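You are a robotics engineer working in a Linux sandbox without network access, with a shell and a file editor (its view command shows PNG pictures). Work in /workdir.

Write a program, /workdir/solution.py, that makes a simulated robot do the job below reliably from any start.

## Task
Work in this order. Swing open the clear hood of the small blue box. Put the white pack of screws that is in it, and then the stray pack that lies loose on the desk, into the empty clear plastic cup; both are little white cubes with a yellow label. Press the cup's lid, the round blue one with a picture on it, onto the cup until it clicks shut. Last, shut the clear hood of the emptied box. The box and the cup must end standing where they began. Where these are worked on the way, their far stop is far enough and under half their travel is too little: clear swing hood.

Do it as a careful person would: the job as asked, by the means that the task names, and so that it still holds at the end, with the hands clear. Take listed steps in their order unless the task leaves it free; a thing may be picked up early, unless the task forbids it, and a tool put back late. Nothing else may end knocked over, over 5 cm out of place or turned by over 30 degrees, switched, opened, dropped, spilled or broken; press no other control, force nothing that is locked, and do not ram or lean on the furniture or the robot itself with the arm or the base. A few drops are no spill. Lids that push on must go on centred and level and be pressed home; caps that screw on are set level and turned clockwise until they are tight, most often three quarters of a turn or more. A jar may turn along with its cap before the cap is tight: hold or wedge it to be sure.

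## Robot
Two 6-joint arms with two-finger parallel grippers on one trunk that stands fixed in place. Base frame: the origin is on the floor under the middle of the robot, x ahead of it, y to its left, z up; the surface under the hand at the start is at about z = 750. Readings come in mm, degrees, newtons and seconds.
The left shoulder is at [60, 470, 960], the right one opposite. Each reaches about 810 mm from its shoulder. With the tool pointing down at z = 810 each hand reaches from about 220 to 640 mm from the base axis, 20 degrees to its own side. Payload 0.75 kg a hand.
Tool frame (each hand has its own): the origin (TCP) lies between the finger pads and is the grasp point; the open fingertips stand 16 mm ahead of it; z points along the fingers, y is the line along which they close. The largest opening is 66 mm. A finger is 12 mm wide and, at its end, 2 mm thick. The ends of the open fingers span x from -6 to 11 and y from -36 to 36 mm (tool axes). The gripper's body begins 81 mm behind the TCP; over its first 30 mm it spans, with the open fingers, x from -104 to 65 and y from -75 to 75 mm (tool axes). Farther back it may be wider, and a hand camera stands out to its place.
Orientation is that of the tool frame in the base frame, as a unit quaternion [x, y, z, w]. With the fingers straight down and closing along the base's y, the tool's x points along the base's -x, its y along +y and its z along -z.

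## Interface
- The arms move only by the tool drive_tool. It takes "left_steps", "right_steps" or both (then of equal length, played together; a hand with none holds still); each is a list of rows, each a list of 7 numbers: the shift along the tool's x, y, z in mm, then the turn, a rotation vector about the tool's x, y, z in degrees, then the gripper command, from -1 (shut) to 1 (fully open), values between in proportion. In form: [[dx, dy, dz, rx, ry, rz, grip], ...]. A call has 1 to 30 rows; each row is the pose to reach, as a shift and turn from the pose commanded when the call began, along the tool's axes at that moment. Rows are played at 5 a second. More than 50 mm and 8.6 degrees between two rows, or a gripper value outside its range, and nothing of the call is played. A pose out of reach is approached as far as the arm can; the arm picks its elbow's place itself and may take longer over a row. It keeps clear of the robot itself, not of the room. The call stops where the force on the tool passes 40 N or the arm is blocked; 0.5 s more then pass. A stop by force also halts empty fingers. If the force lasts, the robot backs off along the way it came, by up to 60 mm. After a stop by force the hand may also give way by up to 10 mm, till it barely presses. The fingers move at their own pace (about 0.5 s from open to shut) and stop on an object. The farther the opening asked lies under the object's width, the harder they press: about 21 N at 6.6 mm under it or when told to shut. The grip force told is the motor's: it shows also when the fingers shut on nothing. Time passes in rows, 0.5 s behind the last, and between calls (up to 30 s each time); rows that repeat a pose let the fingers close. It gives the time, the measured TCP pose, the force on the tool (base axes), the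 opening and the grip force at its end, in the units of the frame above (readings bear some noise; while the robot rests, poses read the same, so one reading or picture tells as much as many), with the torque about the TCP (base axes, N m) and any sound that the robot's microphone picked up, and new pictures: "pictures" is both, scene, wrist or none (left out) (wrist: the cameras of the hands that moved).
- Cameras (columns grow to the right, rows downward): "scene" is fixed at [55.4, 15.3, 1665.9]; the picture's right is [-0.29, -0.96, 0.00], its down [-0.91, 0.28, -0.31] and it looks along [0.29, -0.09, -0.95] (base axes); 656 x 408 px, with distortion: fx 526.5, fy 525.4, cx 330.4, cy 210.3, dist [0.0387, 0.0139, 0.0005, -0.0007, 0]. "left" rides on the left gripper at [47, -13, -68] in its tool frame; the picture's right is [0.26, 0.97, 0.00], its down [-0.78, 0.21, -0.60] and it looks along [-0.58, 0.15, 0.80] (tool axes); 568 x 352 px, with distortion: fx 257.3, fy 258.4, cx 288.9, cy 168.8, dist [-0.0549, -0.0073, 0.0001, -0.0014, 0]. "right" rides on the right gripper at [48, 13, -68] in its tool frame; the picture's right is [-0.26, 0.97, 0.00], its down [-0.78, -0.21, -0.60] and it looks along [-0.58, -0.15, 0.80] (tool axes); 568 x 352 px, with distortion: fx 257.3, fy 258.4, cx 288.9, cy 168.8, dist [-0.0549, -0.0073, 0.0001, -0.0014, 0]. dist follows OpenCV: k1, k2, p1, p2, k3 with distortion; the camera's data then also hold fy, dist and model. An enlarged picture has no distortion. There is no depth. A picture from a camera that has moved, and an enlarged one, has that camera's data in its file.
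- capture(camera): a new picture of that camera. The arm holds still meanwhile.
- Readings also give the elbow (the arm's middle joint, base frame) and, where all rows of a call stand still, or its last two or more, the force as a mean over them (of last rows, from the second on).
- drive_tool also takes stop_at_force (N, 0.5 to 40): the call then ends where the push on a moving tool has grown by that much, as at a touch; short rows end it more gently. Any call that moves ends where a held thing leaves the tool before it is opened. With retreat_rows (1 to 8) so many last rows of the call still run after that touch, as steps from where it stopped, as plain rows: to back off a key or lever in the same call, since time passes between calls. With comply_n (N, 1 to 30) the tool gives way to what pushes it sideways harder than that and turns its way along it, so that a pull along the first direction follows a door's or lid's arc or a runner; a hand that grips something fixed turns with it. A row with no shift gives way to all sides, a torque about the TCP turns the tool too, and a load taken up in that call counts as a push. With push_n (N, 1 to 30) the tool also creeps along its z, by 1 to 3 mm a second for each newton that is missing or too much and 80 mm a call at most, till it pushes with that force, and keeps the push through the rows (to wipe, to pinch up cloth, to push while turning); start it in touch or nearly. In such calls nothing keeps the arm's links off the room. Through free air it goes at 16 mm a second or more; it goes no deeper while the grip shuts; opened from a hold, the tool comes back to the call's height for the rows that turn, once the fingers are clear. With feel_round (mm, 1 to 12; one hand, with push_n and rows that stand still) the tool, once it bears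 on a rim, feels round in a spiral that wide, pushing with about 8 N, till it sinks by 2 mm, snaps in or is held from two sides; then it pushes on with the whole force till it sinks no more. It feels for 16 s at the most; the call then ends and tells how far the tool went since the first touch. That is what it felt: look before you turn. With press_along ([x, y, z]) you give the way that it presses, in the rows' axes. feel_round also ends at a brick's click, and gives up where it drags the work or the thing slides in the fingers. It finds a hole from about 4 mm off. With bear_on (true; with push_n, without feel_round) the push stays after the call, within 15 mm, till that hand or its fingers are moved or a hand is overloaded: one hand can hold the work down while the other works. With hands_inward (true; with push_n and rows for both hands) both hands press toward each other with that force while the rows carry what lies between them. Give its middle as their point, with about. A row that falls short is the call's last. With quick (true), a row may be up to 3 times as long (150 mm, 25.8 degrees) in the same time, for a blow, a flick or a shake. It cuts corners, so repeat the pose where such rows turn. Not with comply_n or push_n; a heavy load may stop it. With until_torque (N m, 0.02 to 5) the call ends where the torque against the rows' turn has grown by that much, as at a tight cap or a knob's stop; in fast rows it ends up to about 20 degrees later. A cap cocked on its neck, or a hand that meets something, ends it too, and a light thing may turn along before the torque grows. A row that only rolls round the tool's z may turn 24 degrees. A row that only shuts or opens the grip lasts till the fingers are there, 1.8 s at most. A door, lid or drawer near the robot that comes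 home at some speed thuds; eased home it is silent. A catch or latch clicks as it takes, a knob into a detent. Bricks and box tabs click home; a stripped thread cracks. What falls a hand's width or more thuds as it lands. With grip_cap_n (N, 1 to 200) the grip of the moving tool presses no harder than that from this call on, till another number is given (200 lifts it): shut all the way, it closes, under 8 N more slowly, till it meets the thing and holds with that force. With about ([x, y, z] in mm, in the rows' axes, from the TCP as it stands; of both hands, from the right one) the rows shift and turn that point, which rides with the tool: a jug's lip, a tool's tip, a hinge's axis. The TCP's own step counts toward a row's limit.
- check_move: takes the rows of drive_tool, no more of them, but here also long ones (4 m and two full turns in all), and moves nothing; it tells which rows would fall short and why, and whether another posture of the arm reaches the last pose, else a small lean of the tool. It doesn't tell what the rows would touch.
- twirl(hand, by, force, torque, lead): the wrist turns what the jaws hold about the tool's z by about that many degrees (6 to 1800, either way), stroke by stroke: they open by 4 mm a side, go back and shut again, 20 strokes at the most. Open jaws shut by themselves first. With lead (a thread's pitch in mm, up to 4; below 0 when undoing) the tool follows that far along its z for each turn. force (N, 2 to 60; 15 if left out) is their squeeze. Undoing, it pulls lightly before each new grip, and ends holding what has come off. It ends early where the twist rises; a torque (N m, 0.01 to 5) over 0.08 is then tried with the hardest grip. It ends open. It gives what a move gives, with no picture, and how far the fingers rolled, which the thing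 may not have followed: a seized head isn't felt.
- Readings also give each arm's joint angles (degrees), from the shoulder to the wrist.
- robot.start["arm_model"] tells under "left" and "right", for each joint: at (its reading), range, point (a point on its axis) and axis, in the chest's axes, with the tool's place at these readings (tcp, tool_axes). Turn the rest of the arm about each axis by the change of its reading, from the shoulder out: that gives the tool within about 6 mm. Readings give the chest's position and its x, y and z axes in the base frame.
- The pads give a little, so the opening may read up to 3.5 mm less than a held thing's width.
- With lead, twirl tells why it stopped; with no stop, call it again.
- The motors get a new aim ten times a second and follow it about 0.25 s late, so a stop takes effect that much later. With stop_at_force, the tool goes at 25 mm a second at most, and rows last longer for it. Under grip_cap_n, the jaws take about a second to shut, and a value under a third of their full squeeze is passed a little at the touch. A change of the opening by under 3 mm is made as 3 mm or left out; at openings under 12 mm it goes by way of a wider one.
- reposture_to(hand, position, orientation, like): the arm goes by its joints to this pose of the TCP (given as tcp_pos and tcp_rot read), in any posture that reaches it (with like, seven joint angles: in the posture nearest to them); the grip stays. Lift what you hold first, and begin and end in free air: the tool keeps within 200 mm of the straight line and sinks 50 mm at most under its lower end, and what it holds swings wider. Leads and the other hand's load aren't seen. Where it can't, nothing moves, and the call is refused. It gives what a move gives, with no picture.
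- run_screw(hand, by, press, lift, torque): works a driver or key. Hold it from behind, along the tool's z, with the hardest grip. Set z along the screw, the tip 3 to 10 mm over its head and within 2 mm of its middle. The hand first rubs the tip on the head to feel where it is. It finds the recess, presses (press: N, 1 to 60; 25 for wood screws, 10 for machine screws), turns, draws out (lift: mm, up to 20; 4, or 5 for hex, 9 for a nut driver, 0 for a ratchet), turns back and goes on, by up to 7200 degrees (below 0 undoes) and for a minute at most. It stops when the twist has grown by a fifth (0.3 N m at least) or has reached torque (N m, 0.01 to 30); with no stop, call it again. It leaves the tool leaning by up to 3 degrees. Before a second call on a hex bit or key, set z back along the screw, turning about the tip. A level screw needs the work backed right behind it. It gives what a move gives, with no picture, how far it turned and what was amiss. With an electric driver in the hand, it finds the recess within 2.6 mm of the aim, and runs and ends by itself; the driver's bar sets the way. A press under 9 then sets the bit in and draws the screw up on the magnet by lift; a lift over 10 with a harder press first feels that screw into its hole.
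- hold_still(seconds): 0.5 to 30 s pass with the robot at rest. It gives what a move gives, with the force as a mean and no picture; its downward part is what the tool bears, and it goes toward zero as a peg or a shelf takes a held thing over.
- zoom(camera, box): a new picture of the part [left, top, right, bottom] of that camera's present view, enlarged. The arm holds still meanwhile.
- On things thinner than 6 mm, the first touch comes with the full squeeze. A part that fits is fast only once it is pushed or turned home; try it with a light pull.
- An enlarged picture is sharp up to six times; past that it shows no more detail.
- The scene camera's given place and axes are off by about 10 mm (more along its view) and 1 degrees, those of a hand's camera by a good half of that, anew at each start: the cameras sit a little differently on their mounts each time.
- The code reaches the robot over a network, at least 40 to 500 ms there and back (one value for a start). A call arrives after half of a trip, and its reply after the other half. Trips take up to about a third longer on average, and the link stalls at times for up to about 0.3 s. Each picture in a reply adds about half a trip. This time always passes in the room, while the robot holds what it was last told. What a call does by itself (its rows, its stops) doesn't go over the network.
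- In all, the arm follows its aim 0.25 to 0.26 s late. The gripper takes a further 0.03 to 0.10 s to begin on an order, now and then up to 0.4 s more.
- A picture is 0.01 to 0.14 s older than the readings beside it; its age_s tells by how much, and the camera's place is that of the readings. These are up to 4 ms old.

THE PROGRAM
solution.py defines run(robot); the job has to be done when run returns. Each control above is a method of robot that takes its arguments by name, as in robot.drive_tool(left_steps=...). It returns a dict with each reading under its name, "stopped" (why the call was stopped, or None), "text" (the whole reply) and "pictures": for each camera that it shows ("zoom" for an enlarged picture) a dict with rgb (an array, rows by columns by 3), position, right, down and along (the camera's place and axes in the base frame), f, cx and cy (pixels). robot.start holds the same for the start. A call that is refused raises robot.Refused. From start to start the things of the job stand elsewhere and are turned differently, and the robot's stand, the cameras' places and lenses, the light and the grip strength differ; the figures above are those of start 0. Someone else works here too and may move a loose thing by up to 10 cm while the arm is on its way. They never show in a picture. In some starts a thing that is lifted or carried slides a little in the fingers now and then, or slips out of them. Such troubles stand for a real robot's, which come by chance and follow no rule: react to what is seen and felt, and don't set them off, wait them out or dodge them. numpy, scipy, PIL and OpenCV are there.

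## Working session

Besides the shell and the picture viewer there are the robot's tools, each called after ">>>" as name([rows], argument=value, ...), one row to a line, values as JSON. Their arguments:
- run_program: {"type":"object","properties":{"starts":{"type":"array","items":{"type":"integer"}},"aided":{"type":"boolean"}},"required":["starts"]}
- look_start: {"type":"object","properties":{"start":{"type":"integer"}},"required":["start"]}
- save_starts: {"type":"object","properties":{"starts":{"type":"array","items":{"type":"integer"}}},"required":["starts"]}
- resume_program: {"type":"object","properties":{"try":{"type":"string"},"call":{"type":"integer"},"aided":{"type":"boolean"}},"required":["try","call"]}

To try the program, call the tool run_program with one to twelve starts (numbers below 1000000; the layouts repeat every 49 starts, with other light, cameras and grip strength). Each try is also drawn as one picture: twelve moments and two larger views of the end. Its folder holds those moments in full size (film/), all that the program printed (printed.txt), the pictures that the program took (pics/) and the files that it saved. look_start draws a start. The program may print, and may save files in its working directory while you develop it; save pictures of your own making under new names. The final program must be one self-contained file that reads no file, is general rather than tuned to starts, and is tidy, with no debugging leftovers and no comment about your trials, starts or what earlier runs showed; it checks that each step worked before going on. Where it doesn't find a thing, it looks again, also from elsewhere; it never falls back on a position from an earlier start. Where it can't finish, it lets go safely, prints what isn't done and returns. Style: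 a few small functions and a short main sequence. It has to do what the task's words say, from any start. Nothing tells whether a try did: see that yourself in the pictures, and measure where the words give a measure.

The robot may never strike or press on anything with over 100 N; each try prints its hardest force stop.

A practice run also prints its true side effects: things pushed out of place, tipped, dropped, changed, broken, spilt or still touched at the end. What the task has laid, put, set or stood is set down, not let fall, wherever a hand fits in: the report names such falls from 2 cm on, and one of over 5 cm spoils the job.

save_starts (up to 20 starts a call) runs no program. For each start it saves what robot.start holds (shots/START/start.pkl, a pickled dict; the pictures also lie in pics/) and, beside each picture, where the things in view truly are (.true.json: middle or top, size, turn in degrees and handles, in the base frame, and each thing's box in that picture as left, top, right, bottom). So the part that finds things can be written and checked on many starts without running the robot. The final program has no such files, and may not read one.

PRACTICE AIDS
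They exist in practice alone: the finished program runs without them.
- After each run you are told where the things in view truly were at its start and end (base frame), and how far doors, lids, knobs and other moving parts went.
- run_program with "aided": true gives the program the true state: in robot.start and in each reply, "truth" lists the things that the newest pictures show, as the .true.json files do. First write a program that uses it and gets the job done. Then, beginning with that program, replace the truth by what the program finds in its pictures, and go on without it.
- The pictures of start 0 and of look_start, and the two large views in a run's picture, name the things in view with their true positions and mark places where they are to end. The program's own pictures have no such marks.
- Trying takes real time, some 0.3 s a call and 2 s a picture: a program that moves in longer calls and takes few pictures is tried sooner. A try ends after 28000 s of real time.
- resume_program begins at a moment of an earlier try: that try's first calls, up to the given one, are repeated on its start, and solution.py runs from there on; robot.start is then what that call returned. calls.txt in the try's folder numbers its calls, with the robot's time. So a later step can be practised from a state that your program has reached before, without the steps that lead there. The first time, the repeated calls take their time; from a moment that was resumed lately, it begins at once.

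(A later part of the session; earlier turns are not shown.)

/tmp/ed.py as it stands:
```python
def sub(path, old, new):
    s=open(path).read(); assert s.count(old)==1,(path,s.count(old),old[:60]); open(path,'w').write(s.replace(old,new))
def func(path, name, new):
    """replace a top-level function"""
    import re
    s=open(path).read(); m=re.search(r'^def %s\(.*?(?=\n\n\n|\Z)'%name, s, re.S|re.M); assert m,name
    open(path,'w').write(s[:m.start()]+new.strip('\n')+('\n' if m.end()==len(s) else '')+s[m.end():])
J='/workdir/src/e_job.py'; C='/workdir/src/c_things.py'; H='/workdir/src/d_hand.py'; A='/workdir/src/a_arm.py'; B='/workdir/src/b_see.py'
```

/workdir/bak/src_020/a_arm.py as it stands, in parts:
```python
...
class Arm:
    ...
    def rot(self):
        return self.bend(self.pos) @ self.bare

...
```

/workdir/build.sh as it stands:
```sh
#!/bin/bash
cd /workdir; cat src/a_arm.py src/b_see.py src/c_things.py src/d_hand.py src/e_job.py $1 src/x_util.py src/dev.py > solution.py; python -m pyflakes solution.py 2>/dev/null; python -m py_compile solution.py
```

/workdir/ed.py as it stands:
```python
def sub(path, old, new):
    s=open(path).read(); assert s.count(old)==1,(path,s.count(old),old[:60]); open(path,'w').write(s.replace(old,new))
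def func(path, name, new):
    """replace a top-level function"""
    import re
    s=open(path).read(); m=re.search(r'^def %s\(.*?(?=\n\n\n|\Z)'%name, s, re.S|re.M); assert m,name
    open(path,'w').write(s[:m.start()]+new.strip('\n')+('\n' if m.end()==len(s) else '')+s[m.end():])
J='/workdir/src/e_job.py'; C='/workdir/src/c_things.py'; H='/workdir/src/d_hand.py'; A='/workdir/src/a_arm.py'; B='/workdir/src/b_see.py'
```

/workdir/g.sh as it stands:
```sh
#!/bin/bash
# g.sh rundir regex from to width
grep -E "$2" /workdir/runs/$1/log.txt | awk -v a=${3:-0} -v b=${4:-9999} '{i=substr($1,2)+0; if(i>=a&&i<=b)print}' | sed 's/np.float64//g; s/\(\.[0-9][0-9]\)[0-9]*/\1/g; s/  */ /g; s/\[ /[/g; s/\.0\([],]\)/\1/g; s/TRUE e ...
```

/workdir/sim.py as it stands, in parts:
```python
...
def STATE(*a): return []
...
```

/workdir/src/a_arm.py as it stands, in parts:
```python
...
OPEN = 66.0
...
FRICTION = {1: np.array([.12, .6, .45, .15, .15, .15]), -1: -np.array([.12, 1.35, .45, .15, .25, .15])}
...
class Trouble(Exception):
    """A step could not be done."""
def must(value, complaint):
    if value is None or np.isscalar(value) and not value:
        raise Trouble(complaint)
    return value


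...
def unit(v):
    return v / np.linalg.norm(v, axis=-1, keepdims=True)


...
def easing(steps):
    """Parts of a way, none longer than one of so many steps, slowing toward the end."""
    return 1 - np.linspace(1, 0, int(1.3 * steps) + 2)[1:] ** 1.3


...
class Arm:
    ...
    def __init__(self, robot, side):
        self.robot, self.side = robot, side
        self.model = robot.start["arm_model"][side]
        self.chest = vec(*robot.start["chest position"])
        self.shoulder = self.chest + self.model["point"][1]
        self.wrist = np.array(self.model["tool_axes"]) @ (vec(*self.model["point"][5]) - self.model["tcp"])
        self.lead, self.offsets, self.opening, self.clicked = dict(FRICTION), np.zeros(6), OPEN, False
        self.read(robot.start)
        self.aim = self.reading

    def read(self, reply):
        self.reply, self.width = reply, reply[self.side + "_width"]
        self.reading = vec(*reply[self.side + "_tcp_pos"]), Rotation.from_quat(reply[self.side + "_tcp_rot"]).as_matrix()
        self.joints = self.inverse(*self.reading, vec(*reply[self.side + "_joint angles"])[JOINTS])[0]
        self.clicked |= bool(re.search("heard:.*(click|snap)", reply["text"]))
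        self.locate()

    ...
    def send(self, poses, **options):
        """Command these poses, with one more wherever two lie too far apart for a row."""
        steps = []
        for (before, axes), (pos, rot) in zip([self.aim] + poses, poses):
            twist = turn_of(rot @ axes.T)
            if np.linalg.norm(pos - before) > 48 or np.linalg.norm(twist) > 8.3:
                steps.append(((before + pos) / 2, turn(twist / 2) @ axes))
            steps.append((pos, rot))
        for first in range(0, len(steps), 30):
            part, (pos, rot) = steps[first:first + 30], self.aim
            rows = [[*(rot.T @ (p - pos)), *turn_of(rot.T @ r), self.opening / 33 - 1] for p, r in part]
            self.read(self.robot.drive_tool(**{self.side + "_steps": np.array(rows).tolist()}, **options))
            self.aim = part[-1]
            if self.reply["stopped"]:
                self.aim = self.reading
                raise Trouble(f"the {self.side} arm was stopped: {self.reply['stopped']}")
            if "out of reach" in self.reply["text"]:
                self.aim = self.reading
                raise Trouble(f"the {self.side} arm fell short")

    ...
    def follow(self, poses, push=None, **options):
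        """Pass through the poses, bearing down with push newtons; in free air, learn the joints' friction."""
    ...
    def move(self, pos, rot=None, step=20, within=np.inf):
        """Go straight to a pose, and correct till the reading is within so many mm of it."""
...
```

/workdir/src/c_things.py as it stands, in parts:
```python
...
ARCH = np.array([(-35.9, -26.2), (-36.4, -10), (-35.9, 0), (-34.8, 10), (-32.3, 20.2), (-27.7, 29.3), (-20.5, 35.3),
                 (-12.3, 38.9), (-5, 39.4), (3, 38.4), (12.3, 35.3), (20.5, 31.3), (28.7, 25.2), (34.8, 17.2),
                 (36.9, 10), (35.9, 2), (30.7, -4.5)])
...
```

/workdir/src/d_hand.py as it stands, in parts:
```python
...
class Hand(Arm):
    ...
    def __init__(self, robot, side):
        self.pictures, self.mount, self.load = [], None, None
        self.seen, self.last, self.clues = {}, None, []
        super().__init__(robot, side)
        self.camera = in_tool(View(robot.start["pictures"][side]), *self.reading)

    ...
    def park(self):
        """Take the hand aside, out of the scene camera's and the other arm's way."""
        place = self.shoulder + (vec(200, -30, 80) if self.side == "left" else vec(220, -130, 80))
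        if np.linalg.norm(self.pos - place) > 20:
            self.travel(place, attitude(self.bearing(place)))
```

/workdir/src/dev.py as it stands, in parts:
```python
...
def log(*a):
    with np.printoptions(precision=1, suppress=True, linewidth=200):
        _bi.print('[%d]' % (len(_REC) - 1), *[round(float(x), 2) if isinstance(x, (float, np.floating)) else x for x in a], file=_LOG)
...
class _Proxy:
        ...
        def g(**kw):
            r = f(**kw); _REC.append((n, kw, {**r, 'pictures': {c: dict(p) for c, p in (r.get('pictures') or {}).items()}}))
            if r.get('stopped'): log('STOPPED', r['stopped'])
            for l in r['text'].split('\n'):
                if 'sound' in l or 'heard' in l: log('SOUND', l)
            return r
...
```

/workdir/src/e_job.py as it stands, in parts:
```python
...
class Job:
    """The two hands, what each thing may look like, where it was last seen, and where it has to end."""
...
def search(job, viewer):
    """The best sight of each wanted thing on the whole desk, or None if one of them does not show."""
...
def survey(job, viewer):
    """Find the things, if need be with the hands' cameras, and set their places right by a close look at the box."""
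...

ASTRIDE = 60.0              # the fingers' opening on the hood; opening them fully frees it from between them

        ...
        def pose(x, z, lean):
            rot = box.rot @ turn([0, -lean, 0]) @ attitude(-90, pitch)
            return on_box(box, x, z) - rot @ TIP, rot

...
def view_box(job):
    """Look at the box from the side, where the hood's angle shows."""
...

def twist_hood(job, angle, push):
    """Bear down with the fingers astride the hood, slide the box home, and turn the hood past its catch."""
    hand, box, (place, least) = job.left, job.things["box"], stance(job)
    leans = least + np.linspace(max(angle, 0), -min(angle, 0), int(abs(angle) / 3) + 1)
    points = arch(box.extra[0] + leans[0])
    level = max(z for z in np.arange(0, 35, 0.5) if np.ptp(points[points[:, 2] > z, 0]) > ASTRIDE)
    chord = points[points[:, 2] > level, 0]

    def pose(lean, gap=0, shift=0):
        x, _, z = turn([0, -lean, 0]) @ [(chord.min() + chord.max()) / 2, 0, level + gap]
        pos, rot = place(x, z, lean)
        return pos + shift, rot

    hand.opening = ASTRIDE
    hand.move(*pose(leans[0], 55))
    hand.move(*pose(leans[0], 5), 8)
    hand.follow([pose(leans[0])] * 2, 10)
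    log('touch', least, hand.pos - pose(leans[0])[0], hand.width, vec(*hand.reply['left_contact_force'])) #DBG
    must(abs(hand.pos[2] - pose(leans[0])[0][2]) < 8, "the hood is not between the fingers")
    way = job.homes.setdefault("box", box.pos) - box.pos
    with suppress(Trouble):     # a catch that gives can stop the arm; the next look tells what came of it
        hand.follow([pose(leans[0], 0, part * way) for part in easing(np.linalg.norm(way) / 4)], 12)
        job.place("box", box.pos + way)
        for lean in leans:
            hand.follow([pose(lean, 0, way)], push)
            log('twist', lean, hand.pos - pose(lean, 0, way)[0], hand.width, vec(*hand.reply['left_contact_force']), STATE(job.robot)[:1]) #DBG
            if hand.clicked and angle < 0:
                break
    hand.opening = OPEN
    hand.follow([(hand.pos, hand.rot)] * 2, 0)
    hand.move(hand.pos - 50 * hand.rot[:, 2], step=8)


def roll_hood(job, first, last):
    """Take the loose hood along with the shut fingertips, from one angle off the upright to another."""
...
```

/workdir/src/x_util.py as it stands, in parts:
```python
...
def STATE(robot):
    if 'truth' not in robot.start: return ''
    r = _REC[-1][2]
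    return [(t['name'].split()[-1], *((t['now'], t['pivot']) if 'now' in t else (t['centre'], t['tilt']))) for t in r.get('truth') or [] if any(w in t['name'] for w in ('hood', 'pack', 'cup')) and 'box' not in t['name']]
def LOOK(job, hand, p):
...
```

>>> run_program(starts=[14,38,26,46], aided=true)

```text
start 14: the program ran to its end; ended at 450 s after 245 calls; force stops 0; side effects: none; picture: runs/026_start14/film.png
truly, at the start (base frame, mm): clear swing hood middle [518.0, 25.0, 803.0], turned to -0.0 degrees (shut 0.0, open 72.0); sealed pack of screws middle [517.0, 25.0, 765.0], turned -90.0 degrees; clear water cup middle [446.0, -169.0, 795.0], turned -120.0 degrees; sealed pack of screws middle [307.0, -135.0, 761.0], turned -130.0 degrees; blue bottle cap middle [588.0, 229.0, 1061.0], turned -50.0 degrees; blue cup lid middle [480.0, -300.0, 863.0], turned -90.0 degrees; large water bottle middle [588.0, 229.0, 907.0], turned -50.0 degrees; blue swing-hood box middle [529.0, 25.0, 772.0], turned -90.0 degrees; white talc bottle middle [480.0, -300.0, 803.0], turned -90.0 degrees; loudspeaker module middle [584.0, -218.0, 755.0], turned -87.0 degrees; red precision screwdriver middle [659.0, -96.0, 754.0], turned -131.0 degrees
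truly, at the end (base frame, mm): clear swing hood middle [516.0, 25.0, 803.0], turned to -0.0 degrees (shut 0.0, open 72.0); blue bottle cap middle [588.0, 229.0, 1061.0], turned -50.0 degrees; white talc bottle cap middle [480.0, -300.0, 855.0], turned -90.0 degrees; large water bottle middle [588.0, 229.0, 907.0], turned -50.0 degrees; white talc bottle middle [480.0, -300.0, 803.0], turned -90.0 degrees
truly, parts that move: clear swing hood turns from 0 (shut) to 72 (open) degrees: -0 at the start, -0 to 72 on the way, -0 at the end; warmer switch slides from 0 (shut) to 16 (open) mm: -0 at the start, -0 to -0 on the way, -0 at the end; watch bracelet end turns from 0 (shut) to 100 (open) degrees: -0 at the start, -0 to -0 on the way, -0 at the end
Done.

start 38: the program ran to its end; ended at 558 s after 316 calls; force stops 0; side effects: none; picture: runs/026_start38/film.png
truly, at the start (base frame, mm): clear swing hood middle [518.0, 125.0, 803.0], turned to -0.0 degrees (shut 0.0, open 72.0); sealed pack of screws middle [517.0, 125.0, 765.0], turned -90.0 degrees; clear water cup middle [398.0, 132.0, 795.0], turned -132.0 degrees; sealed pack of screws middle [434.0, -133.0, 761.0], turned 80.0 degrees; blue cup lid middle [480.0, -200.0, 863.0], turned -90.0 degrees; blue bottle cap middle [588.0, 329.0, 1061.0], turned -50.0 degrees; white talc bottle middle [480.0, -200.0, 803.0], turned -90.0 degrees; large water bottle middle [588.0, 329.0, 907.0], turned -50.0 degrees; blue swing-hood box middle [529.0, 125.0, 772.0], turned -90.0 degrees; loudspeaker module middle [584.0, -118.0, 755.0], turned -87.0 degrees
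truly, at the end (base frame, mm): clear swing hood middle [511.0, 124.0, 803.0], turned to -0.0 degrees (shut 0.0, open 72.0); sealed pack of screws middle [400.0, 133.0, 780.0], turned -115.0 degrees; clear water cup middle [399.0, 132.0, 795.0], turned -128.0 degrees; blue bottle cap middle [588.0, 329.0, 1061.0], turned -50.0 degrees; large water bottle middle [588.0, 329.0, 907.0], turned -50.0 degrees; blue cup lid middle [399.0, 132.0, 840.0], turned -66.0 degrees; black head mount plate middle [574.0, -445.0, 758.0], turned -86.0 degrees
truly, parts that move: clear swing hood turns from 0 (shut) to 72 (open) degrees: -0 at the start, -0 to 72 on the way, -0 at the end; watch bracelet end turns from 0 (shut) to 100 (open) degrees: -0 at the start, -0 to -0 on the way, -0 at the end
Trouble: the pack is not where it was
Done.

start 26: the program ran to its end; ended at 495 s after 269 calls; force stops 0; side effects: none; picture: runs/026_start26/film.png
truly, at the start (base frame, mm): clear swing hood middle [518.0, 125.0, 803.0], turned to -0.0 degrees (shut 0.0, open 72.0); sealed pack of screws middle [517.0, 125.0, 765.0], turned -90.0 degrees; clear water cup middle [405.0, 125.0, 795.0], turned 8.0 degrees; sealed pack of screws middle [253.0, -131.0, 761.0], turned -104.0 degrees; blue cup lid middle [480.0, -200.0, 863.0], turned -90.0 degrees; large water bottle middle [588.0, 329.0, 907.0], turned -50.0 degrees; white talc bottle middle [480.0, -200.0, 803.0], turned -90.0 degrees; blue swing-hood box middle [529.0, 125.0, 772.0], turned -90.0 degrees; loudspeaker module middle [584.0, -118.0, 755.0], turned -87.0 degrees; white phone battery middle [633.0, -96.0, 755.0], turned -87.0 degrees; opened grey phone middle [647.0, -95.0, 753.0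], turned -87.0 degrees; red precision screwdriver middle [659.0, 4.0, 754.0], turned -131.0 degrees; used tissue wad middle [646.0, -151.0, 753.0]; black main board middle [696.0, -92.0, 755.0], turned -87.0 degrees
truly, at the end (base frame, mm): clear swing hood middle [509.0, 124.0, 803.0], turned to -0.0 degrees (shut 0.0, open 72.0); sealed pack of screws middle [404.0, 122.0, 780.0], turned -30.0 degrees; clear water cup middle [403.0, 122.0, 795.0], turned 9.0 degrees; large water bottle middle [588.0, 329.0, 907.0], turned -50.0 degrees; blue cup lid middle [403.0, 122.0, 840.0], turned -54.0 degrees; black head mount plate middle [574.0, -445.0, 758.0], turned -86.0 degrees; light blue taped cable middle [586.0, -603.0, 713.0]
truly, parts that move: clear swing hood turns from 0 (shut) to 72 (open) degrees: -0 at the start, -0 to 72 on the way, -0 at the end; watch bracelet end turns from 0 (shut) to 100 (open) degrees: -0 at the start, -0 to -0 on the way, -0 at the end
Done.

start 46: the program ran to its end; ended at 1399 s after 766 calls; force stops 0; side effects: none; picture: runs/026_start46/film.png
truly, at the start (base frame, mm): clear swing hood middle [418.0, 125.0, 803.0], turned to -0.0 degrees (shut 0.0, open 72.0); sealed pack of screws middle [417.0, 125.0, 765.0], turned -90.0 degrees; clear water cup middle [293.0, 18.0, 795.0], turned 40.0 degrees; sealed pack of screws middle [369.0, -142.0, 761.0], turned 100.0 degrees; blue cup lid middle [380.0, -200.0, 863.0], turned -90.0 degrees; blue bottle cap middle [488.0, 329.0, 1061.0], turned -50.0 degrees; white talc bottle middle [380.0, -200.0, 803.0], turned -90.0 degrees; loudspeaker module middle [484.0, -118.0, 755.0], turned -87.0 degrees; large water bottle middle [488.0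, 329.0, 907.0], turned -50.0 degrees; white phone battery middle [533.0, -96.0, 755.0], turned -87.0 degrees; used tissue wad middle [546.0, -151.0, 753.0]; opened grey phone middle [547.0, -95.0, 753.0], turned -87.0 degrees; blue swing-hood box middle [429.0, 125.0, 772.0], turned -90.0 degrees; black main board middle [596.0, -92.0, 755.0], turned -87.0 degrees; green main board middle [566.0, -250.0, 755.0], turned 112.0 degrees; orange precision screwdriver middle [600.0, -190.0, 754.0], turned 108.0 degrees
truly, at the end (base frame, mm): clear swing hood middle [411.0, 126.0, 804.0], turned to 6.6 degrees (shut 0.0, open 72.0); clear water cup middle [296.0, 21.0, 795.0], turned 40.0 degrees; blue bottle cap middle [488.0, 329.0, 1061.0], turned -50.0 degrees; large water bottle middle [488.0, 329.0, 907.0], turned -50.0 degrees; black head mount plate middle [474.0, -445.0, 758.0], turned -86.0 degrees; light blue taped cable middle [486.0, -603.0, 713.0]; short side strap middle [472.0, -409.0, 757.0]; black head strap middle [518.0, -447.0, 759.0]
truly, parts that move: clear swing hood turns from 0 (shut) to 72 (open) degrees: -0 at the start, -0 to 72 on the way, 6.6 at the end; watch bracelet end turns from 0 (shut) to 100 (open) degrees: -0 at the start, -0 to -0 on the way, -0 at the end
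Trouble: the hood's catch does not take
Trouble: the hood's catch does not take
Trouble: the hood's catch does not take
Trouble: the hood's catch does not take
Trouble: the hood's catch does not take
Trouble: the hood's catch does not take
Not done: shut the hood, leave the cup where it began
```

```bash
cd /workdir && ./g.sh 026_start46 "touch|twist|STOPPED|SOUND|roll|-> .* e \[.*\] [0-9]" 215 330 110 | sed "s/('hood',//; s/stopped in row//; s/off \[[^]]*\]//" | head -70
```

```text
[229] SOUND heard: snap
[262] roll -50 [2.9 -0.3 -2.7] [2. -4. 6.3] [ 33.5, [420, 121, 788])]
[269] roll -42.91 [3.8 -2.1 -2.1] [9.9 -14.2 -3.4] [ 13.7, [422, 119, 788])]
[276] touch 0 [-0.3 1.4 -4.1] 61.2 [-3. 6.2 11.2]
[278] twist 0.0 [-3.1 -0.7 -4.1] 61.2 [7.1 -9.4 7.7] [ 22.7, [416, 123, 788])]
[279] twist 3.37 [-2.7 -0.4 -3.9] 61.2 [13.5 -13.5 11.8] [ 19.3, [416, 123, 788])]
[280] twist 6.75 [-2.9 -0.3 -3.9] 61.2 [13.5 -14.9 9.8] [ 15.6, [416, 123, 788])]
[281] twist 10.12 [-3.1 -0.4 -3.3] 61.2 [13.5 -15.4 10.1] [ 12.2, [416, 123, 788])]
[282] twist 13.49 [-3.1 -0.3 -3.2] 61.2 [12.2 -16.7 8.8] [ 8.7, [416, 123, 788])]
[283] twist 16.87 [-3.3 -0.2 -3.1] 61.2 [11.8 -15.9 9.5] [ 5.2, [416, 123, 788])]
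[284] twist 20.24 [-3.5 -0.4 -3.2] 61.6 [10. -14.3 10.2] [ 4.1, [416, 123, 788])]
[285] twist 23.61 [-4.3 -0.4 -2.1] 61.6 [8.7 -13.1 10.7] [ 3.9, [415, 124, 789])]
[292] touch 0 [-0.6 1.8 -3.1] 60.9 [5.6 -5.1 15.4]
[294] twist 0.0 [-4.9 -0.3 -3.8] 61.2 [5.9 -10.3 13. ] [ 18.6, [414, 123, 788])]
[295] twist 3.42 [-5.1 -0.3 -3.3] 61.2 [14. -16. 12.5] [ 15.1, [414, 123, 788])]
[296] twist 6.85 [-5.1 -0.5 -2.8] 61.4 [11.5 -14.9 13.8] [ 11.6, [414, 123, 788])]
[297] twist 10.27 [-5.1 -0.4 -2.9] 61.4 [9.7 -13.1 14.4] [ 8, [414, 123, 788])]
[298] twist 13.7 [-5.1 -0.7 -3.1] 61.6 [12.5 -16. 12.4] [ 4.9, [414, 123, 788])]
[299] twist 17.12 [-5.4 0. -3. ] 61.6 [11.9 -15.6 12.2] [ 4.1, [414, 124, 788])]
[300] twist 20.54 [-5.1 0.1 -2.5] 61.4 [8.1 -13.3 13. ] [ 3.7, [414, 124, 788])]
[301] twist 23.97 [-5.2 0.3 -2.7] 61.8 [7.1 -13.1 13.9] [ 3.5, [414, 124, 788])]
[308] touch 0 [-1.6 2.1 -4.2] 61.2 [7. -4.1 14.9]
[310] twist 0.0 [-5.1 -0.2 -4.3] 60.9 [1.9 -6.9 13.3] [ 20.1, [414, 123, 788])]
[311] twist 3.35 [-5.1 0.2 -3.9] 60.9 [12.9 -13.5 15.4] [ 16.6, [414, 123, 788])]
[312] twist 6.7 [-5.1 0.2 -3.5] 61.2 [11.7 -14.4 16.2] [ 13.2, [414, 123, 788])]
[313] twist 10.05 [-5.2 -0.2 -3.3] 61.2 [9.9 -13.9 16.3] [ 9.8, [414, 123, 788])]
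[314] twist 13.39 [-5.1 -0.1 -3.3] 61.2 [8.1 -12.7 15.2] [ 6.5, [414, 123, 788])]
[315] twist 16.74 [-5.7 -0.6 -3.5] 61.6 [9.8 -14.3 16.1] [ 4.3, [414, 123, 788])]
[316] twist 20.09 [-5.1 0.2 -3.8] 62.0 [9.4 -16.3 14.2] [ 3.7, [414, 124, 788])]
[317] twist 23.44 [-5.3 0.2 -3.7] 62.3 [8.4 -14.5 15.6] [ 3.4, [414, 124, 788])]
```

```bash
cd /workdir && ./g.sh 026_start46 "touch|twist|STOPPED" 0 100 100 | sed "s/('hood',//; s/stopped in row//" | head -16; python - <<'E'
exec(open('/tmp/ed.py').read())
sub(J,'''    hand.move(*pose(leans[0], 55))
    hand.move(*pose(leans[0], 5), 8)
    hand.follow([pose(leans[0])] * 2, 10)
''','''    first = box.rot[:, 0] * (BIAS if angle < 0 else 0)      # to shut the hood, the front finger has to meet it first
    hand.move(*pose(leans[0], 55, first))
    hand.move(*pose(leans[0], 5, first), 8)
    hand.follow([pose(leans[0], 0, first)] * 2, 10)
''')
sub(J,'''[pose(leans[0], 0, part * way) for part''','''[pose(leans[0], 0, first + part * (way - first)) for part''')
sub(J,'easing(np.linalg.norm(way) / 4)','easing(np.linalg.norm(way - first) / 4)')
sub(J,'''        for lean in leans:
            hand.follow([pose(lean, 0, way)], push)
            log('twist', lean,''','''        for lean, push in zip(leans, np.linspace(*pushes, len(leans))):
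            hand.follow([pose(lean, 0, way)], push)
            log('twist', lean, push,''')
sub(J,'def twist_hood(job, angle, push):','def twist_hood(job, angle, pushes):')
sub(J,'ASTRIDE = 60.0 ','BIAS = 5\nASTRIDE = 60.0 ')
E
cat > x8.py <<'E'

def run(robot):
    job = Job(robot); job.left.park(); job.right.park(); survey(job, scene_views)
    G = globals()
    def ang():
        b = view_box(job); s = STATE(robot)[0]; log('ang', s, b.extra, b.pos); return s[1]
    for astride, bias in VARIANTS:
        G['ASTRIDE'], G['BIAS'], res = astride, bias, []
        log('VARIANT', astride, bias)
        for push in ((10, 26), (24, 30)):
            ang(); twist_hood(job, 16, push); a = ang()
            if a > 3: break
        if a > 8: roll_hood(job, -8, -8 - a - 3); a = ang()
        for push in ((14, 36), (20, 38)):
            job.left.clicked = False
            twist_hood(job, -22 - a, push); a = ang()
            if a < 1: break
        if a > 1: break
VARIANTS = [(60, 0), (60, 5), (60, 8), (62, 5), (57, 5)]
E
./build.sh x8.py
```

```text
[59] touch 0 [-0.4 1.1 -1.4] 60.1 [-0.9 0.8 12.7]
[61] twist 16.0 [-0.4 1.1 -0.5] 59.4 [4.6 -6.3 22.3] [ 0, [420, 126, 788])]
[62] twist 12.8 [-1.1 1.5 0.6] 58.3 [-12.8 12.3 18.8] [ 0.3, [420, 126, 788])]
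[63] twist 9.6 [-2.2 2.9 -4.5] 66.0 [-17.6 11.5 35.8] [ 0.4, [417, 126, 788])]
[64] twist 6.4 [-2.4 3.2 -3.9] 62.7 [-13.5 12.9 18.4] [ 7.4, [417, 126, 788])]
[65] twist 3.2 [-2.3 3.2 -4. ] 62.9 [-12.9 11.7 17. ] [ 10.7, [417, 126, 788])]
[66] twist 0.0 [-2.1 3.4 -4.5] 62.9 [-13.8 12.9 17.2] [ 14.1, [417, 126, 788])]
```

>>> run_program(starts=[46], aided=true)

```text
start 46: the program ran to its end; ended at 228 s after 118 calls; force stops 0; side effects: none; picture: runs/027_start46/film.png
truly, at the start (base frame, mm): clear swing hood middle [418.0, 125.0, 803.0], turned to -0.0 degrees (shut 0.0, open 72.0); sealed pack of screws middle [417.0, 125.0, 765.0], turned -90.0 degrees; clear water cup middle [293.0, 18.0, 795.0], turned 40.0 degrees; sealed pack of screws middle [369.0, -142.0, 761.0], turned 100.0 degrees; blue cup lid middle [380.0, -200.0, 863.0], turned -90.0 degrees; blue bottle cap middle [488.0, 329.0, 1061.0], turned -50.0 degrees; white talc bottle middle [380.0, -200.0, 803.0], turned -90.0 degrees; loudspeaker module middle [484.0, -118.0, 755.0], turned -87.0 degrees; large water bottle middle [488.0, 329.0, 907.0], turned -50.0 degrees; white phone battery middle [533.0, -96.0, 755.0], turned -87.0 degrees; used tissue wad middle [546.0, -151.0, 753.0]; opened grey phone middle [547.0, -95.0, 753.0], turned -87.0 degrees; blue swing-hood box middle [429.0, 125.0, 772.0], turned -90.0 degrees; black main board middle [596.0, -92.0, 755.0], turned -87.0 degrees; green main board middle [566.0, -250.0, 755.0], turned 112.0 degrees; orange precision screwdriver middle [600.0, -190.0, 754.0], turned 108.0 degrees
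truly, at the end (base frame, mm): clear swing hood middle [415.0, 126.0, 804.0], turned to 11.7 degrees (shut 0.0, open 72.0); sealed pack of screws middle [409.0, 128.0, 765.0], turned -84.0 degrees; clear water cup middle [293.0, 18.0, 795.0], turned 40.0 degrees; sealed pack of screws middle [369.0, -142.0, 761.0], turned 100.0 degrees; blue swing-hood box middle [423.0, 126.0, 772.0], turned -92.0 degrees; large water bottle middle [488.0, 329.0, 907.0], turned -50.0 degrees; red precision screwdriver middle [559.0, 4.0, 754.0], turned -131.0 degrees; small black screwdriver middle [604.0, 93.0, 753.0], turned 58.0 degrees; blue pry stick middle [623.0, 65.0, 753.0], turned -120.0 degrees; clear tool bag middle [625.0, 69.0, 755.0]; steel wristwatch middle [682.0, 112.0, 899.0], turned -62.0 degrees; loudspeaker module middle [484.0, -118.0, 755.0], turned -87.0 degrees; white phone battery middle [533.0, -96.0, 755.0], turned -87.0 degrees; opened grey phone middle [547.0, -95.0, 753.0], turned -87.0 degrees; watch bracelet end middle [710.0, 128.0, 897.0], turned to -0.0 degrees (shut 0.0, open 100.0); black back shell middle [654.0, -1.0, 754.0], turned -119.0 degrees
truly, parts that move: clear swing hood turns from 0 (shut) to 72 (open) degrees: -0 at the start, -0 to 21.3 on the way, 11.7 at the end; watch bracelet end turns from 0 (shut) to 100 (open) degrees: -0 at the start, -0 to -0 on the way, -0 at the end
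```

```bash
cd /workdir && cat > tw.py <<'E'
import re,sys
for run in sys.argv[1:]:
    out=run+'\n'
    for l in open(f'/workdir/runs/{run}/log.txt'):
        if 'VARIANT' in l: out+='\n'+l.strip()
        elif ' touch ' in l: out+='\n  '+re.sub(r'\s+',' ',l.split('] ',1)[0]+'] L'+l.split('touch ')[1].split(']')[0])+']'
        elif ' twist ' in l:
            f=l.split(); m=re.search(r"'hood', ([-\d.]+), \[([\d.]+), ([\d.]+), ([\d.]+)",l); w=re.search(r'\] ([\d.]+) \[',l[8:]).group(1)
            out+=' %.0f:%s%s'%(float(f[3]),m.group(1) if m else '?','^' if m and float(m.group(4))>788.5 else '')
            last=(w,m.group(2) if m else '')
        elif 'SOUND' in l and 'click' in l: out+=' CLICK'
        elif 'STOPPED' in l: out+=' STOP(%s)'%('force' if 'force' in l else 'left')
        elif ' ang ' in l and not out.endswith(')x'): out+=' => %s'%re.search(r"'hood', ([-\d.]+, \[[\d.]+)",l).group(1)+' w'+(last[0] if 'last' in dir() else '')+')x'
    print(out.replace(')x',''))
E
python tw.py 027_start46
```

```text
027_start46

[25] VARIANT 60 0 => -0.0, [422.0 w
  [33] L0 [-0.3 0.9 -1.1] 10:0.2 13:0.3 16:2.7 20:8.8 23:12.1 26:15.2 => 21.3, [418.0 w61.2
  [56] L0 [-1.6 0.7 -3.4] 14:8.9 16:5.5 19:4.3 21:5.0 24:4.4 26:4.0 29:3.9 31:3.4 CLICK 34:-0.0 => -0.0, [410.0 w62.7
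[70] VARIANT 60 5 => -0.0, [410.0 w62.7
  [75] L0 [-0.4 -0.2 -1.5] 10:0.1 13:0.3 CLICK 16:0.2 20:6.9 23:10.1 26:13.6 => 17.5, [414.0 w62.7
  [98] L0 [ 3.3 1.7 -3. ] 14:5.6 STOP(left) => 8.5, [416.0 w60.9
  [110] L0 [ 3.6 1.7 -3.6] STOP(left) => 11.7, [417.0 w60.9
```

```bash
cd /workdir && python - <<'E'
exec(open('/tmp/ed.py').read())
sub(A,'''            if self.reply["stopped"]:
                self.aim = self.reading
                raise Trouble(f"the {self.side} arm was stopped: {self.reply['stopped']}")
''','''            if self.reply["stopped"]:
                self.aim = self.reading
                must(not self.load and "left the tool" in self.reply["stopped"],
                     f"the {self.side} arm was stopped: {self.reply['stopped']}")
                return
''')
sub(A,'''self.lead, self.offsets, self.opening, self.clicked = dict(FRICTION), np.zeros(6), OPEN, False''','''self.lead, self.offsets = dict(FRICTION), np.zeros(6)
        self.opening, self.load, self.clicked = OPEN, None, False''')
sub(H,'self.pictures, self.mount, self.load = [], None, None','self.pictures, self.mount = [], None')
sub(J,'leans = least + np.linspace(','leans = least + (EXTRA if angle < 0 else 0) + np.linspace(')
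sub(J,'BIAS = 5\n','BIAS, EXTRA = 5, 0\n')
E
cat > x8.py <<'E'

def run(robot):
    job = Job(robot); job.left.park(); job.right.park(); survey(job, scene_views)
    G = globals()
    def ang():
        b = view_box(job); s = STATE(robot)[0]; log('ang', s, b.extra, b.pos); return s[1]
    for astride, bias, extra in VARIANTS:
        G['ASTRIDE'], G['BIAS'], G['EXTRA'] = 60, bias, extra
        log('VARIANT', astride, bias, extra)
        for push in ((14, 24), (24, 30)):
            ang(); twist_hood(job, 13, push); a = ang()
            if a > 3: break
        G['ASTRIDE'] = astride
        if a > 8: roll_hood(job, -8, -8 - a - 3); a = ang()
        for push in ((12, 36), (20, 38)):
            job.left.clicked = False
            twist_hood(job, -20 - a, push); a = ang()
            if a < 1: break
        if a > 1: break
VARIANTS = [(60, 4, 0), (60, 4, -12), (60, 4, 15), (60, 0, 15), (60, 0, 28), (56, 3, 0), (63, 4, 0), (63, 4, -12), (63, 3, 15), (63, 0, 28), (64.5, 4, 0)]
E
./build.sh x8.py
```

```text
(no output)
```

>>> run_program(starts=[46], aided=true)

```text
start 46: the program ran to its end; ended at 236 s after 128 calls; force stops 0; side effects: none; picture: runs/028_start46/film.png
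truly, at the start (base frame, mm): clear swing hood middle [418.0, 125.0, 803.0], turned to -0.0 degrees (shut 0.0, open 72.0); sealed pack of screws middle [417.0, 125.0, 765.0], turned -90.0 degrees; clear water cup middle [293.0, 18.0, 795.0], turned 40.0 degrees; sealed pack of screws middle [369.0, -142.0, 761.0], turned 100.0 degrees; blue cup lid middle [380.0, -200.0, 863.0], turned -90.0 degrees; blue bottle cap middle [488.0, 329.0, 1061.0], turned -50.0 degrees; white talc bottle middle [380.0, -200.0, 803.0], turned -90.0 degrees; loudspeaker module middle [484.0, -118.0, 755.0], turned -87.0 degrees; large water bottle middle [488.0, 329.0, 907.0], turned -50.0 degrees; white phone battery middle [533.0, -96.0, 755.0], turned -87.0 degrees; used tissue wad middle [546.0, -151.0, 753.0]; opened grey phone middle [547.0, -95.0, 753.0], turned -87.0 degrees; blue swing-hood box middle [429.0, 125.0, 772.0], turned -90.0 degrees; black main board middle [596.0, -92.0, 755.0], turned -87.0 degrees; green main board middle [566.0, -250.0, 755.0], turned 112.0 degrees; orange precision screwdriver middle [600.0, -190.0, 754.0], turned 108.0 degrees
truly, at the end (base frame, mm): clear swing hood middle [408.0, 133.0, 804.0], turned to 9.1 degrees (shut 0.0, open 72.0); sealed pack of screws middle [410.0, 132.0, 765.0], turned -91.0 degrees; clear water cup middle [293.0, 18.0, 795.0], turned 40.0 degrees; sealed pack of screws middle [369.0, -142.0, 761.0], turned 100.0 degrees; blue swing-hood box middle [416.0, 133.0, 772.0], turned -91.0 degrees; large water bottle middle [488.0, 329.0, 907.0], turned -50.0 degrees; red precision screwdriver middle [559.0, 4.0, 754.0], turned -131.0 degrees; small black screwdriver middle [604.0, 93.0, 753.0], turned 58.0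 degrees; blue pry stick middle [623.0, 65.0, 753.0], turned -120.0 degrees; clear tool bag middle [625.0, 69.0, 755.0]; steel wristwatch middle [682.0, 112.0, 899.0], turned -62.0 degrees; loudspeaker module middle [484.0, -118.0, 755.0], turned -87.0 degrees; white phone battery middle [533.0, -96.0, 755.0], turned -87.0 degrees; opened grey phone middle [547.0, -95.0, 753.0], turned -87.0 degrees; watch bracelet end middle [710.0, 128.0, 897.0], turned to -0.0 degrees (shut 0.0, open 100.0); black back shell middle [654.0, -1.0, 754.0], turned -119.0 degrees
truly, parts that move: clear swing hood turns from 0 (shut) to 72 (open) degrees: -0 at the start, -0 to 24 on the way, 9.1 at the end; watch bracelet end turns from 0 (shut) to 100 (open) degrees: -0 at the start, -0 to -0 on the way, -0 at the end
```

```bash
cd /workdir && python tw.py 028_start46
```

```text
028_start46

[25] VARIANT 60 4 0 => -0.0, [422.0 w
  [33] L0 [-0.7 1. -1.3] 14:0.1 16:2.2 19:8.1 22:11.4 24:14.7 => 24.0, [418.0 w58.1
  [55] L0 [ 3.8 1.8 -3.1] 12:16.5 15:14.7 18:11.7 21:9.0 24:5.9 27:4.3 30:3.6 33:1.8 CLICK 36:-0.0 => -0.0, [412.0 w62.9
[69] VARIANT 60 4 -12 => -0.0, [412.0 w62.9
  [74] L0 [-0.1 1.3 -1.4] 14:0.2 16:2.7 19:5.3 22:8.5 24:11.8 => 14.3, [417.0 w58.7
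  [96] L0 [ 2.1 2.1 -5.7] 12:15.7 15:11.8 18:8.9 21:5.6 24:4.4 27:4.3 30:5.3 33:4.5 36:3.9 => 8.8, [410.0 w62.7
  [113] L0 [ 2.6 1.9 -5.4] STOP(left) 20:18.9 22:19.6 24:17.1 26:13.8 28:10.6 30:7.4 32:5.2 34:4.5 36:4.3 38:3.9 => 9.1, [409.0 w62.7
```

```bash
cd /workdir && cat > /tmp/t.py <<'E'
import sys; sys.path.insert(0,'/workdir')
from dv import *
from scipy.interpolate import splprep,splev
tck,_=splprep(ARCH.T,s=1.0); u=np.linspace(0,1,600); P=np.array(splev(u,tck)).T; T=unit(np.array(splev(u,tck,der=1)).T)
def rot2(a): a=np.radians(a); return np.array([[np.cos(a),np.sin(a)],[-np.sin(a),np.cos(a)]])  # opening by a
for mu in (.4,.6):
  for w in (58,62,65,68):
    row=[]
    for lean in (-10,0,10,20,30,40,50):
        p,t=P@rot2(4).T,T@rot2(4).T; q=p@rot2(lean).T
        for z in np.arange(38,0,-.2):
            k=np.where(q[:,1]>z)[0]
            if len(k) and np.ptp(q[k,0])>w: break
        i,j=k[0],k[-1]; res=[]
        for s in (-1,1):   # closing, opening
            f=[np.array([t[m,1],-t[m,0]])+s*mu*t[m] for m in (i,j)]
            N=np.linalg.solve(np.array(f).T,[0,-1]); tq=sum(n*(p[m,1]*g[0]-p[m,0]*g[1]) for n,g,m in zip(N,f,(i,j)))
            if N.min()<0: tq=-p[(i,j)[N.argmax()],0]*-1
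            res.append(tq)
        row.append('%d:%.0f/%.0f'%(lean,*res))
    print(mu,w,' '.join(row))
E
python /tmp/t.py; sed -i 's/^VARIANTS = .*/VARIANTS = [(60, 0, 15), (60, 0, 28), (60, 3, 20), (57, 0, 28), (63, 0, 15), (63, 0, 28), (63, 3, 0), (60, 0, 38)]/' x8.py; ./build.sh x8.py
```

```text
0.4 58 -10:-14/27 0:-15/25 10:-18/22 20:-21/18 30:-25/14 40:-27/8 50:-27/1
0.4 62 -10:-15/31 0:-17/30 10:-20/26 20:-24/21 30:-28/15 40:-30/11 50:-30/3
0.4 65 -10:-18/35 0:-19/34 10:-23/30 20:-28/23 30:-31/16 40:-32/12 50:-32/5
0.4 68 -10:-25/44 0:-25/41 10:-28/34 20:-32/25 30:-35/17 40:-35/13 50:-34/6
0.6 58 -10:-20/32 0:-23/29 10:-26/25 20:-30/20 30:-33/15 40:-35/8 50:-36/1
0.6 62 -10:-23/37 0:-25/34 10:-30/30 20:-34/24 30:-37/18 40:-38/11 50:-39/3
0.6 65 -10:-26/42 0:-29/39 10:-34/34 20:-38/26 30:-41/20 40:-41/13 50:-41/5
0.6 68 -10:-35/54 0:-37/48 10:-40/39 20:-44/29 30:-45/22 40:-45/15 50:-44/6
```

>>> run_program(starts=[46], aided=true)

```text
start 46: the program ran to its end; ended at 621 s after 358 calls; force stops 0; side effects: none; picture: runs/029_start46/film.png
truly, at the start (base frame, mm): clear swing hood middle [418.0, 125.0, 803.0], turned to -0.0 degrees (shut 0.0, open 72.0); sealed pack of screws middle [417.0, 125.0, 765.0], turned -90.0 degrees; clear water cup middle [293.0, 18.0, 795.0], turned 40.0 degrees; sealed pack of screws middle [369.0, -142.0, 761.0], turned 100.0 degrees; blue cup lid middle [380.0, -200.0, 863.0], turned -90.0 degrees; blue bottle cap middle [488.0, 329.0, 1061.0], turned -50.0 degrees; white talc bottle middle [380.0, -200.0, 803.0], turned -90.0 degrees; loudspeaker module middle [484.0, -118.0, 755.0], turned -87.0 degrees; large water bottle middle [488.0, 329.0, 907.0], turned -50.0 degrees; white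 phone battery middle [533.0, -96.0, 755.0], turned -87.0 degrees; used tissue wad middle [546.0, -151.0, 753.0]; opened grey phone middle [547.0, -95.0, 753.0], turned -87.0 degrees; blue swing-hood box middle [429.0, 125.0, 772.0], turned -90.0 degrees; black main board middle [596.0, -92.0, 755.0], turned -87.0 degrees; green main board middle [566.0, -250.0, 755.0], turned 112.0 degrees; orange precision screwdriver middle [600.0, -190.0, 754.0], turned 108.0 degrees
truly, at the end (base frame, mm): clear swing hood middle [417.0, 129.0, 803.0], turned to -0.0 degrees (shut 0.0, open 72.0); sealed pack of screws middle [426.0, 127.0, 765.0], turned -97.0 degrees; clear water cup middle [293.0, 18.0, 795.0], turned 40.0 degrees; sealed pack of screws middle [369.0, -142.0, 761.0], turned 100.0 degrees; blue swing-hood box middle [428.0, 128.0, 772.0], turned -94.0 degrees; large water bottle middle [488.0, 329.0, 907.0], turned -50.0 degrees; red precision screwdriver middle [559.0, 4.0, 754.0], turned -131.0 degrees; small black screwdriver middle [604.0, 93.0, 753.0], turned 58.0 degrees; blue pry stick middle [623.0, 65.0, 753.0], turned -120.0 degrees; clear tool bag middle [625.0, 69.0, 755.0]; steel wristwatch middle [682.0, 112.0, 899.0], turned -62.0 degrees; loudspeaker module middle [484.0, -118.0, 755.0], turned -87.0 degrees; white phone battery middle [533.0, -96.0, 755.0], turned -87.0 degrees; opened grey phone middle [547.0, -95.0, 753.0], turned -87.0 degrees; watch bracelet end middle [710.0, 128.0, 897.0], turned to -0.0 degrees (shut 0.0, open 100.0); black back shell middle [654.0, -1.0, 754.0], turned -119.0 degrees
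truly, parts that move: clear swing hood turns from 0 (shut) to 72 (open) degrees: -0 at the start, -0 to 24.2 on the way, -0 at the end; watch bracelet end turns from 0 (shut) to 100 (open) degrees: -0 at the start, -0 to -0 on the way, -0 at the end
```

```bash
cd /workdir && python tw.py 029_start46
```

```text
029_start46

[25] VARIANT 60 0 15 => -0.0, [422.0 w
  [33] L0 [ 0.1 1.2 -0.6] 14:0.1 16:2.1 19:7.6 22:10.8 24:14.3 => 23.6, [418.0 w58.1
  [55] L0 [0. 0.1 0.6] 12:23.7 14:20.4 16:17.1 18:13.9 20:10.5 22:7.3 24:5.0 26:4.1 28:1.5 CLICK 30:-0.0 => -0.0, [420.0 w61.2
[70] VARIANT 60 0 28 => -0.0, [420.0 w61.2
  [75] L0 [-0.9 1. -1.2] 14:0.2 16:2.2 19:8.4 22:11.5 24:14.8 => 22.3, [416.0 w58.1
  [97] L0 [-1.3 1.6 -0.6] 12:12.0 15:8.1 18:5.3 21:4.2 STOP(left) CLICK 24:0.0 => -0.0, [421.0 w59.8
[107] VARIANT 60 3 20 => -0.0, [421.0 w59.8
  [112] L0 [-0.8 1.3 -1.3] 14:0.1 16:2.7 19:11.4 22:14.4 24:17.8 => 20.3, [413.0 w62.5
  [134] L0 [ 1.7 1.3 -1.3] 12:5.5 15:4.0 18:3.7^ STOP(left) 21:5.4 24:8.3 27:5.1 CLICK 30:0.1 => -0.0, [421.0 w61.4
[146] VARIANT 57 0 28 => -0.0, [421.0 w61.4
  [151] L0 [-1.6 0.8 -1.7] 14:0.0 16:0.1 19:6.1 22:9.7 24:12.9 => 20.4, [414.0 w61.6
  [173] L0 [-1.5 1.3 -1.6] 12:10.3 STOP(left) 15:8.4 18:5.0 21:4.5 24:3.8 CLICK 27:-0.0 => -0.0, [419.0 w58.3
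[184] VARIANT 63 0 15 => -0.0, [419.0 w58.3
  [189] L0 [-0.2 2.8 -1.6] 14:-0.0 16:0.4 19:7.4 22:10.6 24:14.1 => 20.2, [415.0 w61.2
  [211] L0 [-2.2 2.7 -1.2] 12:16.5 15:13.2 17:10.1 20:6.7 23:4.1 25:3.5^ CLICK 28:-0.0 => -0.0, [413.0 w65.6
[223] VARIANT 63 0 28 => -0.0, [413.0 w65.6
  [228] L0 [-1.5 2.3 -1.8] 14:0.0 16:0.4 19:7.5 22:10.5 24:14.2 => 20.2, [412.0 w61.4
  [250] L0 [-1.1 -0.4 -1.1] 12:11.4 15:8.2 18:5.1 STOP(left) 21:6.1 24:7.5 27:5.0 CLICK 30:0.1 => -0.0, [420.0 w64.5
[262] VARIANT 63 3 0 => -0.0, [420.0 w64.5
  [267] L0 [-0.1 0.4 -1.7] 14:0.1 16:4.7 19:8.2 22:11.1 24:14.5 => 16.0, [415.0 w57.2
  [289] L0 [ 0.2 1.7 -6.3] STOP(left) 12:23.1 15:19.7 18:16.8 21:13.2 24:10.2 27:7.2 30:5.2 33:5.1 36:3.6 => 7.0, [413.0 w65.3
  [306] L0 [ 2.8 2.1 -3.3] 20:5.7 22:4.2 24:5.8 26:4.7 28:4.4 30:4.1 32:3.7 34:3.4 CLICK 36:-0.0 => -0.0, [413.0 w65.8
[320] VARIANT 60 0 38 => -0.0, [413.0 w65.8
  [325] L0 [ 0.2 3.3 -2. ] 14:0.1 16:0.3 19:8.1 22:11.5 24:15.1 => 21.1, [414.0 w61.2
  [347] L0 [-1.1 0.1 -2.1] 12:6.8 15:5.1 18:4.5 21:6.2 24:4.3 CLICK 27:-0.0 => -0.0, [422.0 w63.8
```

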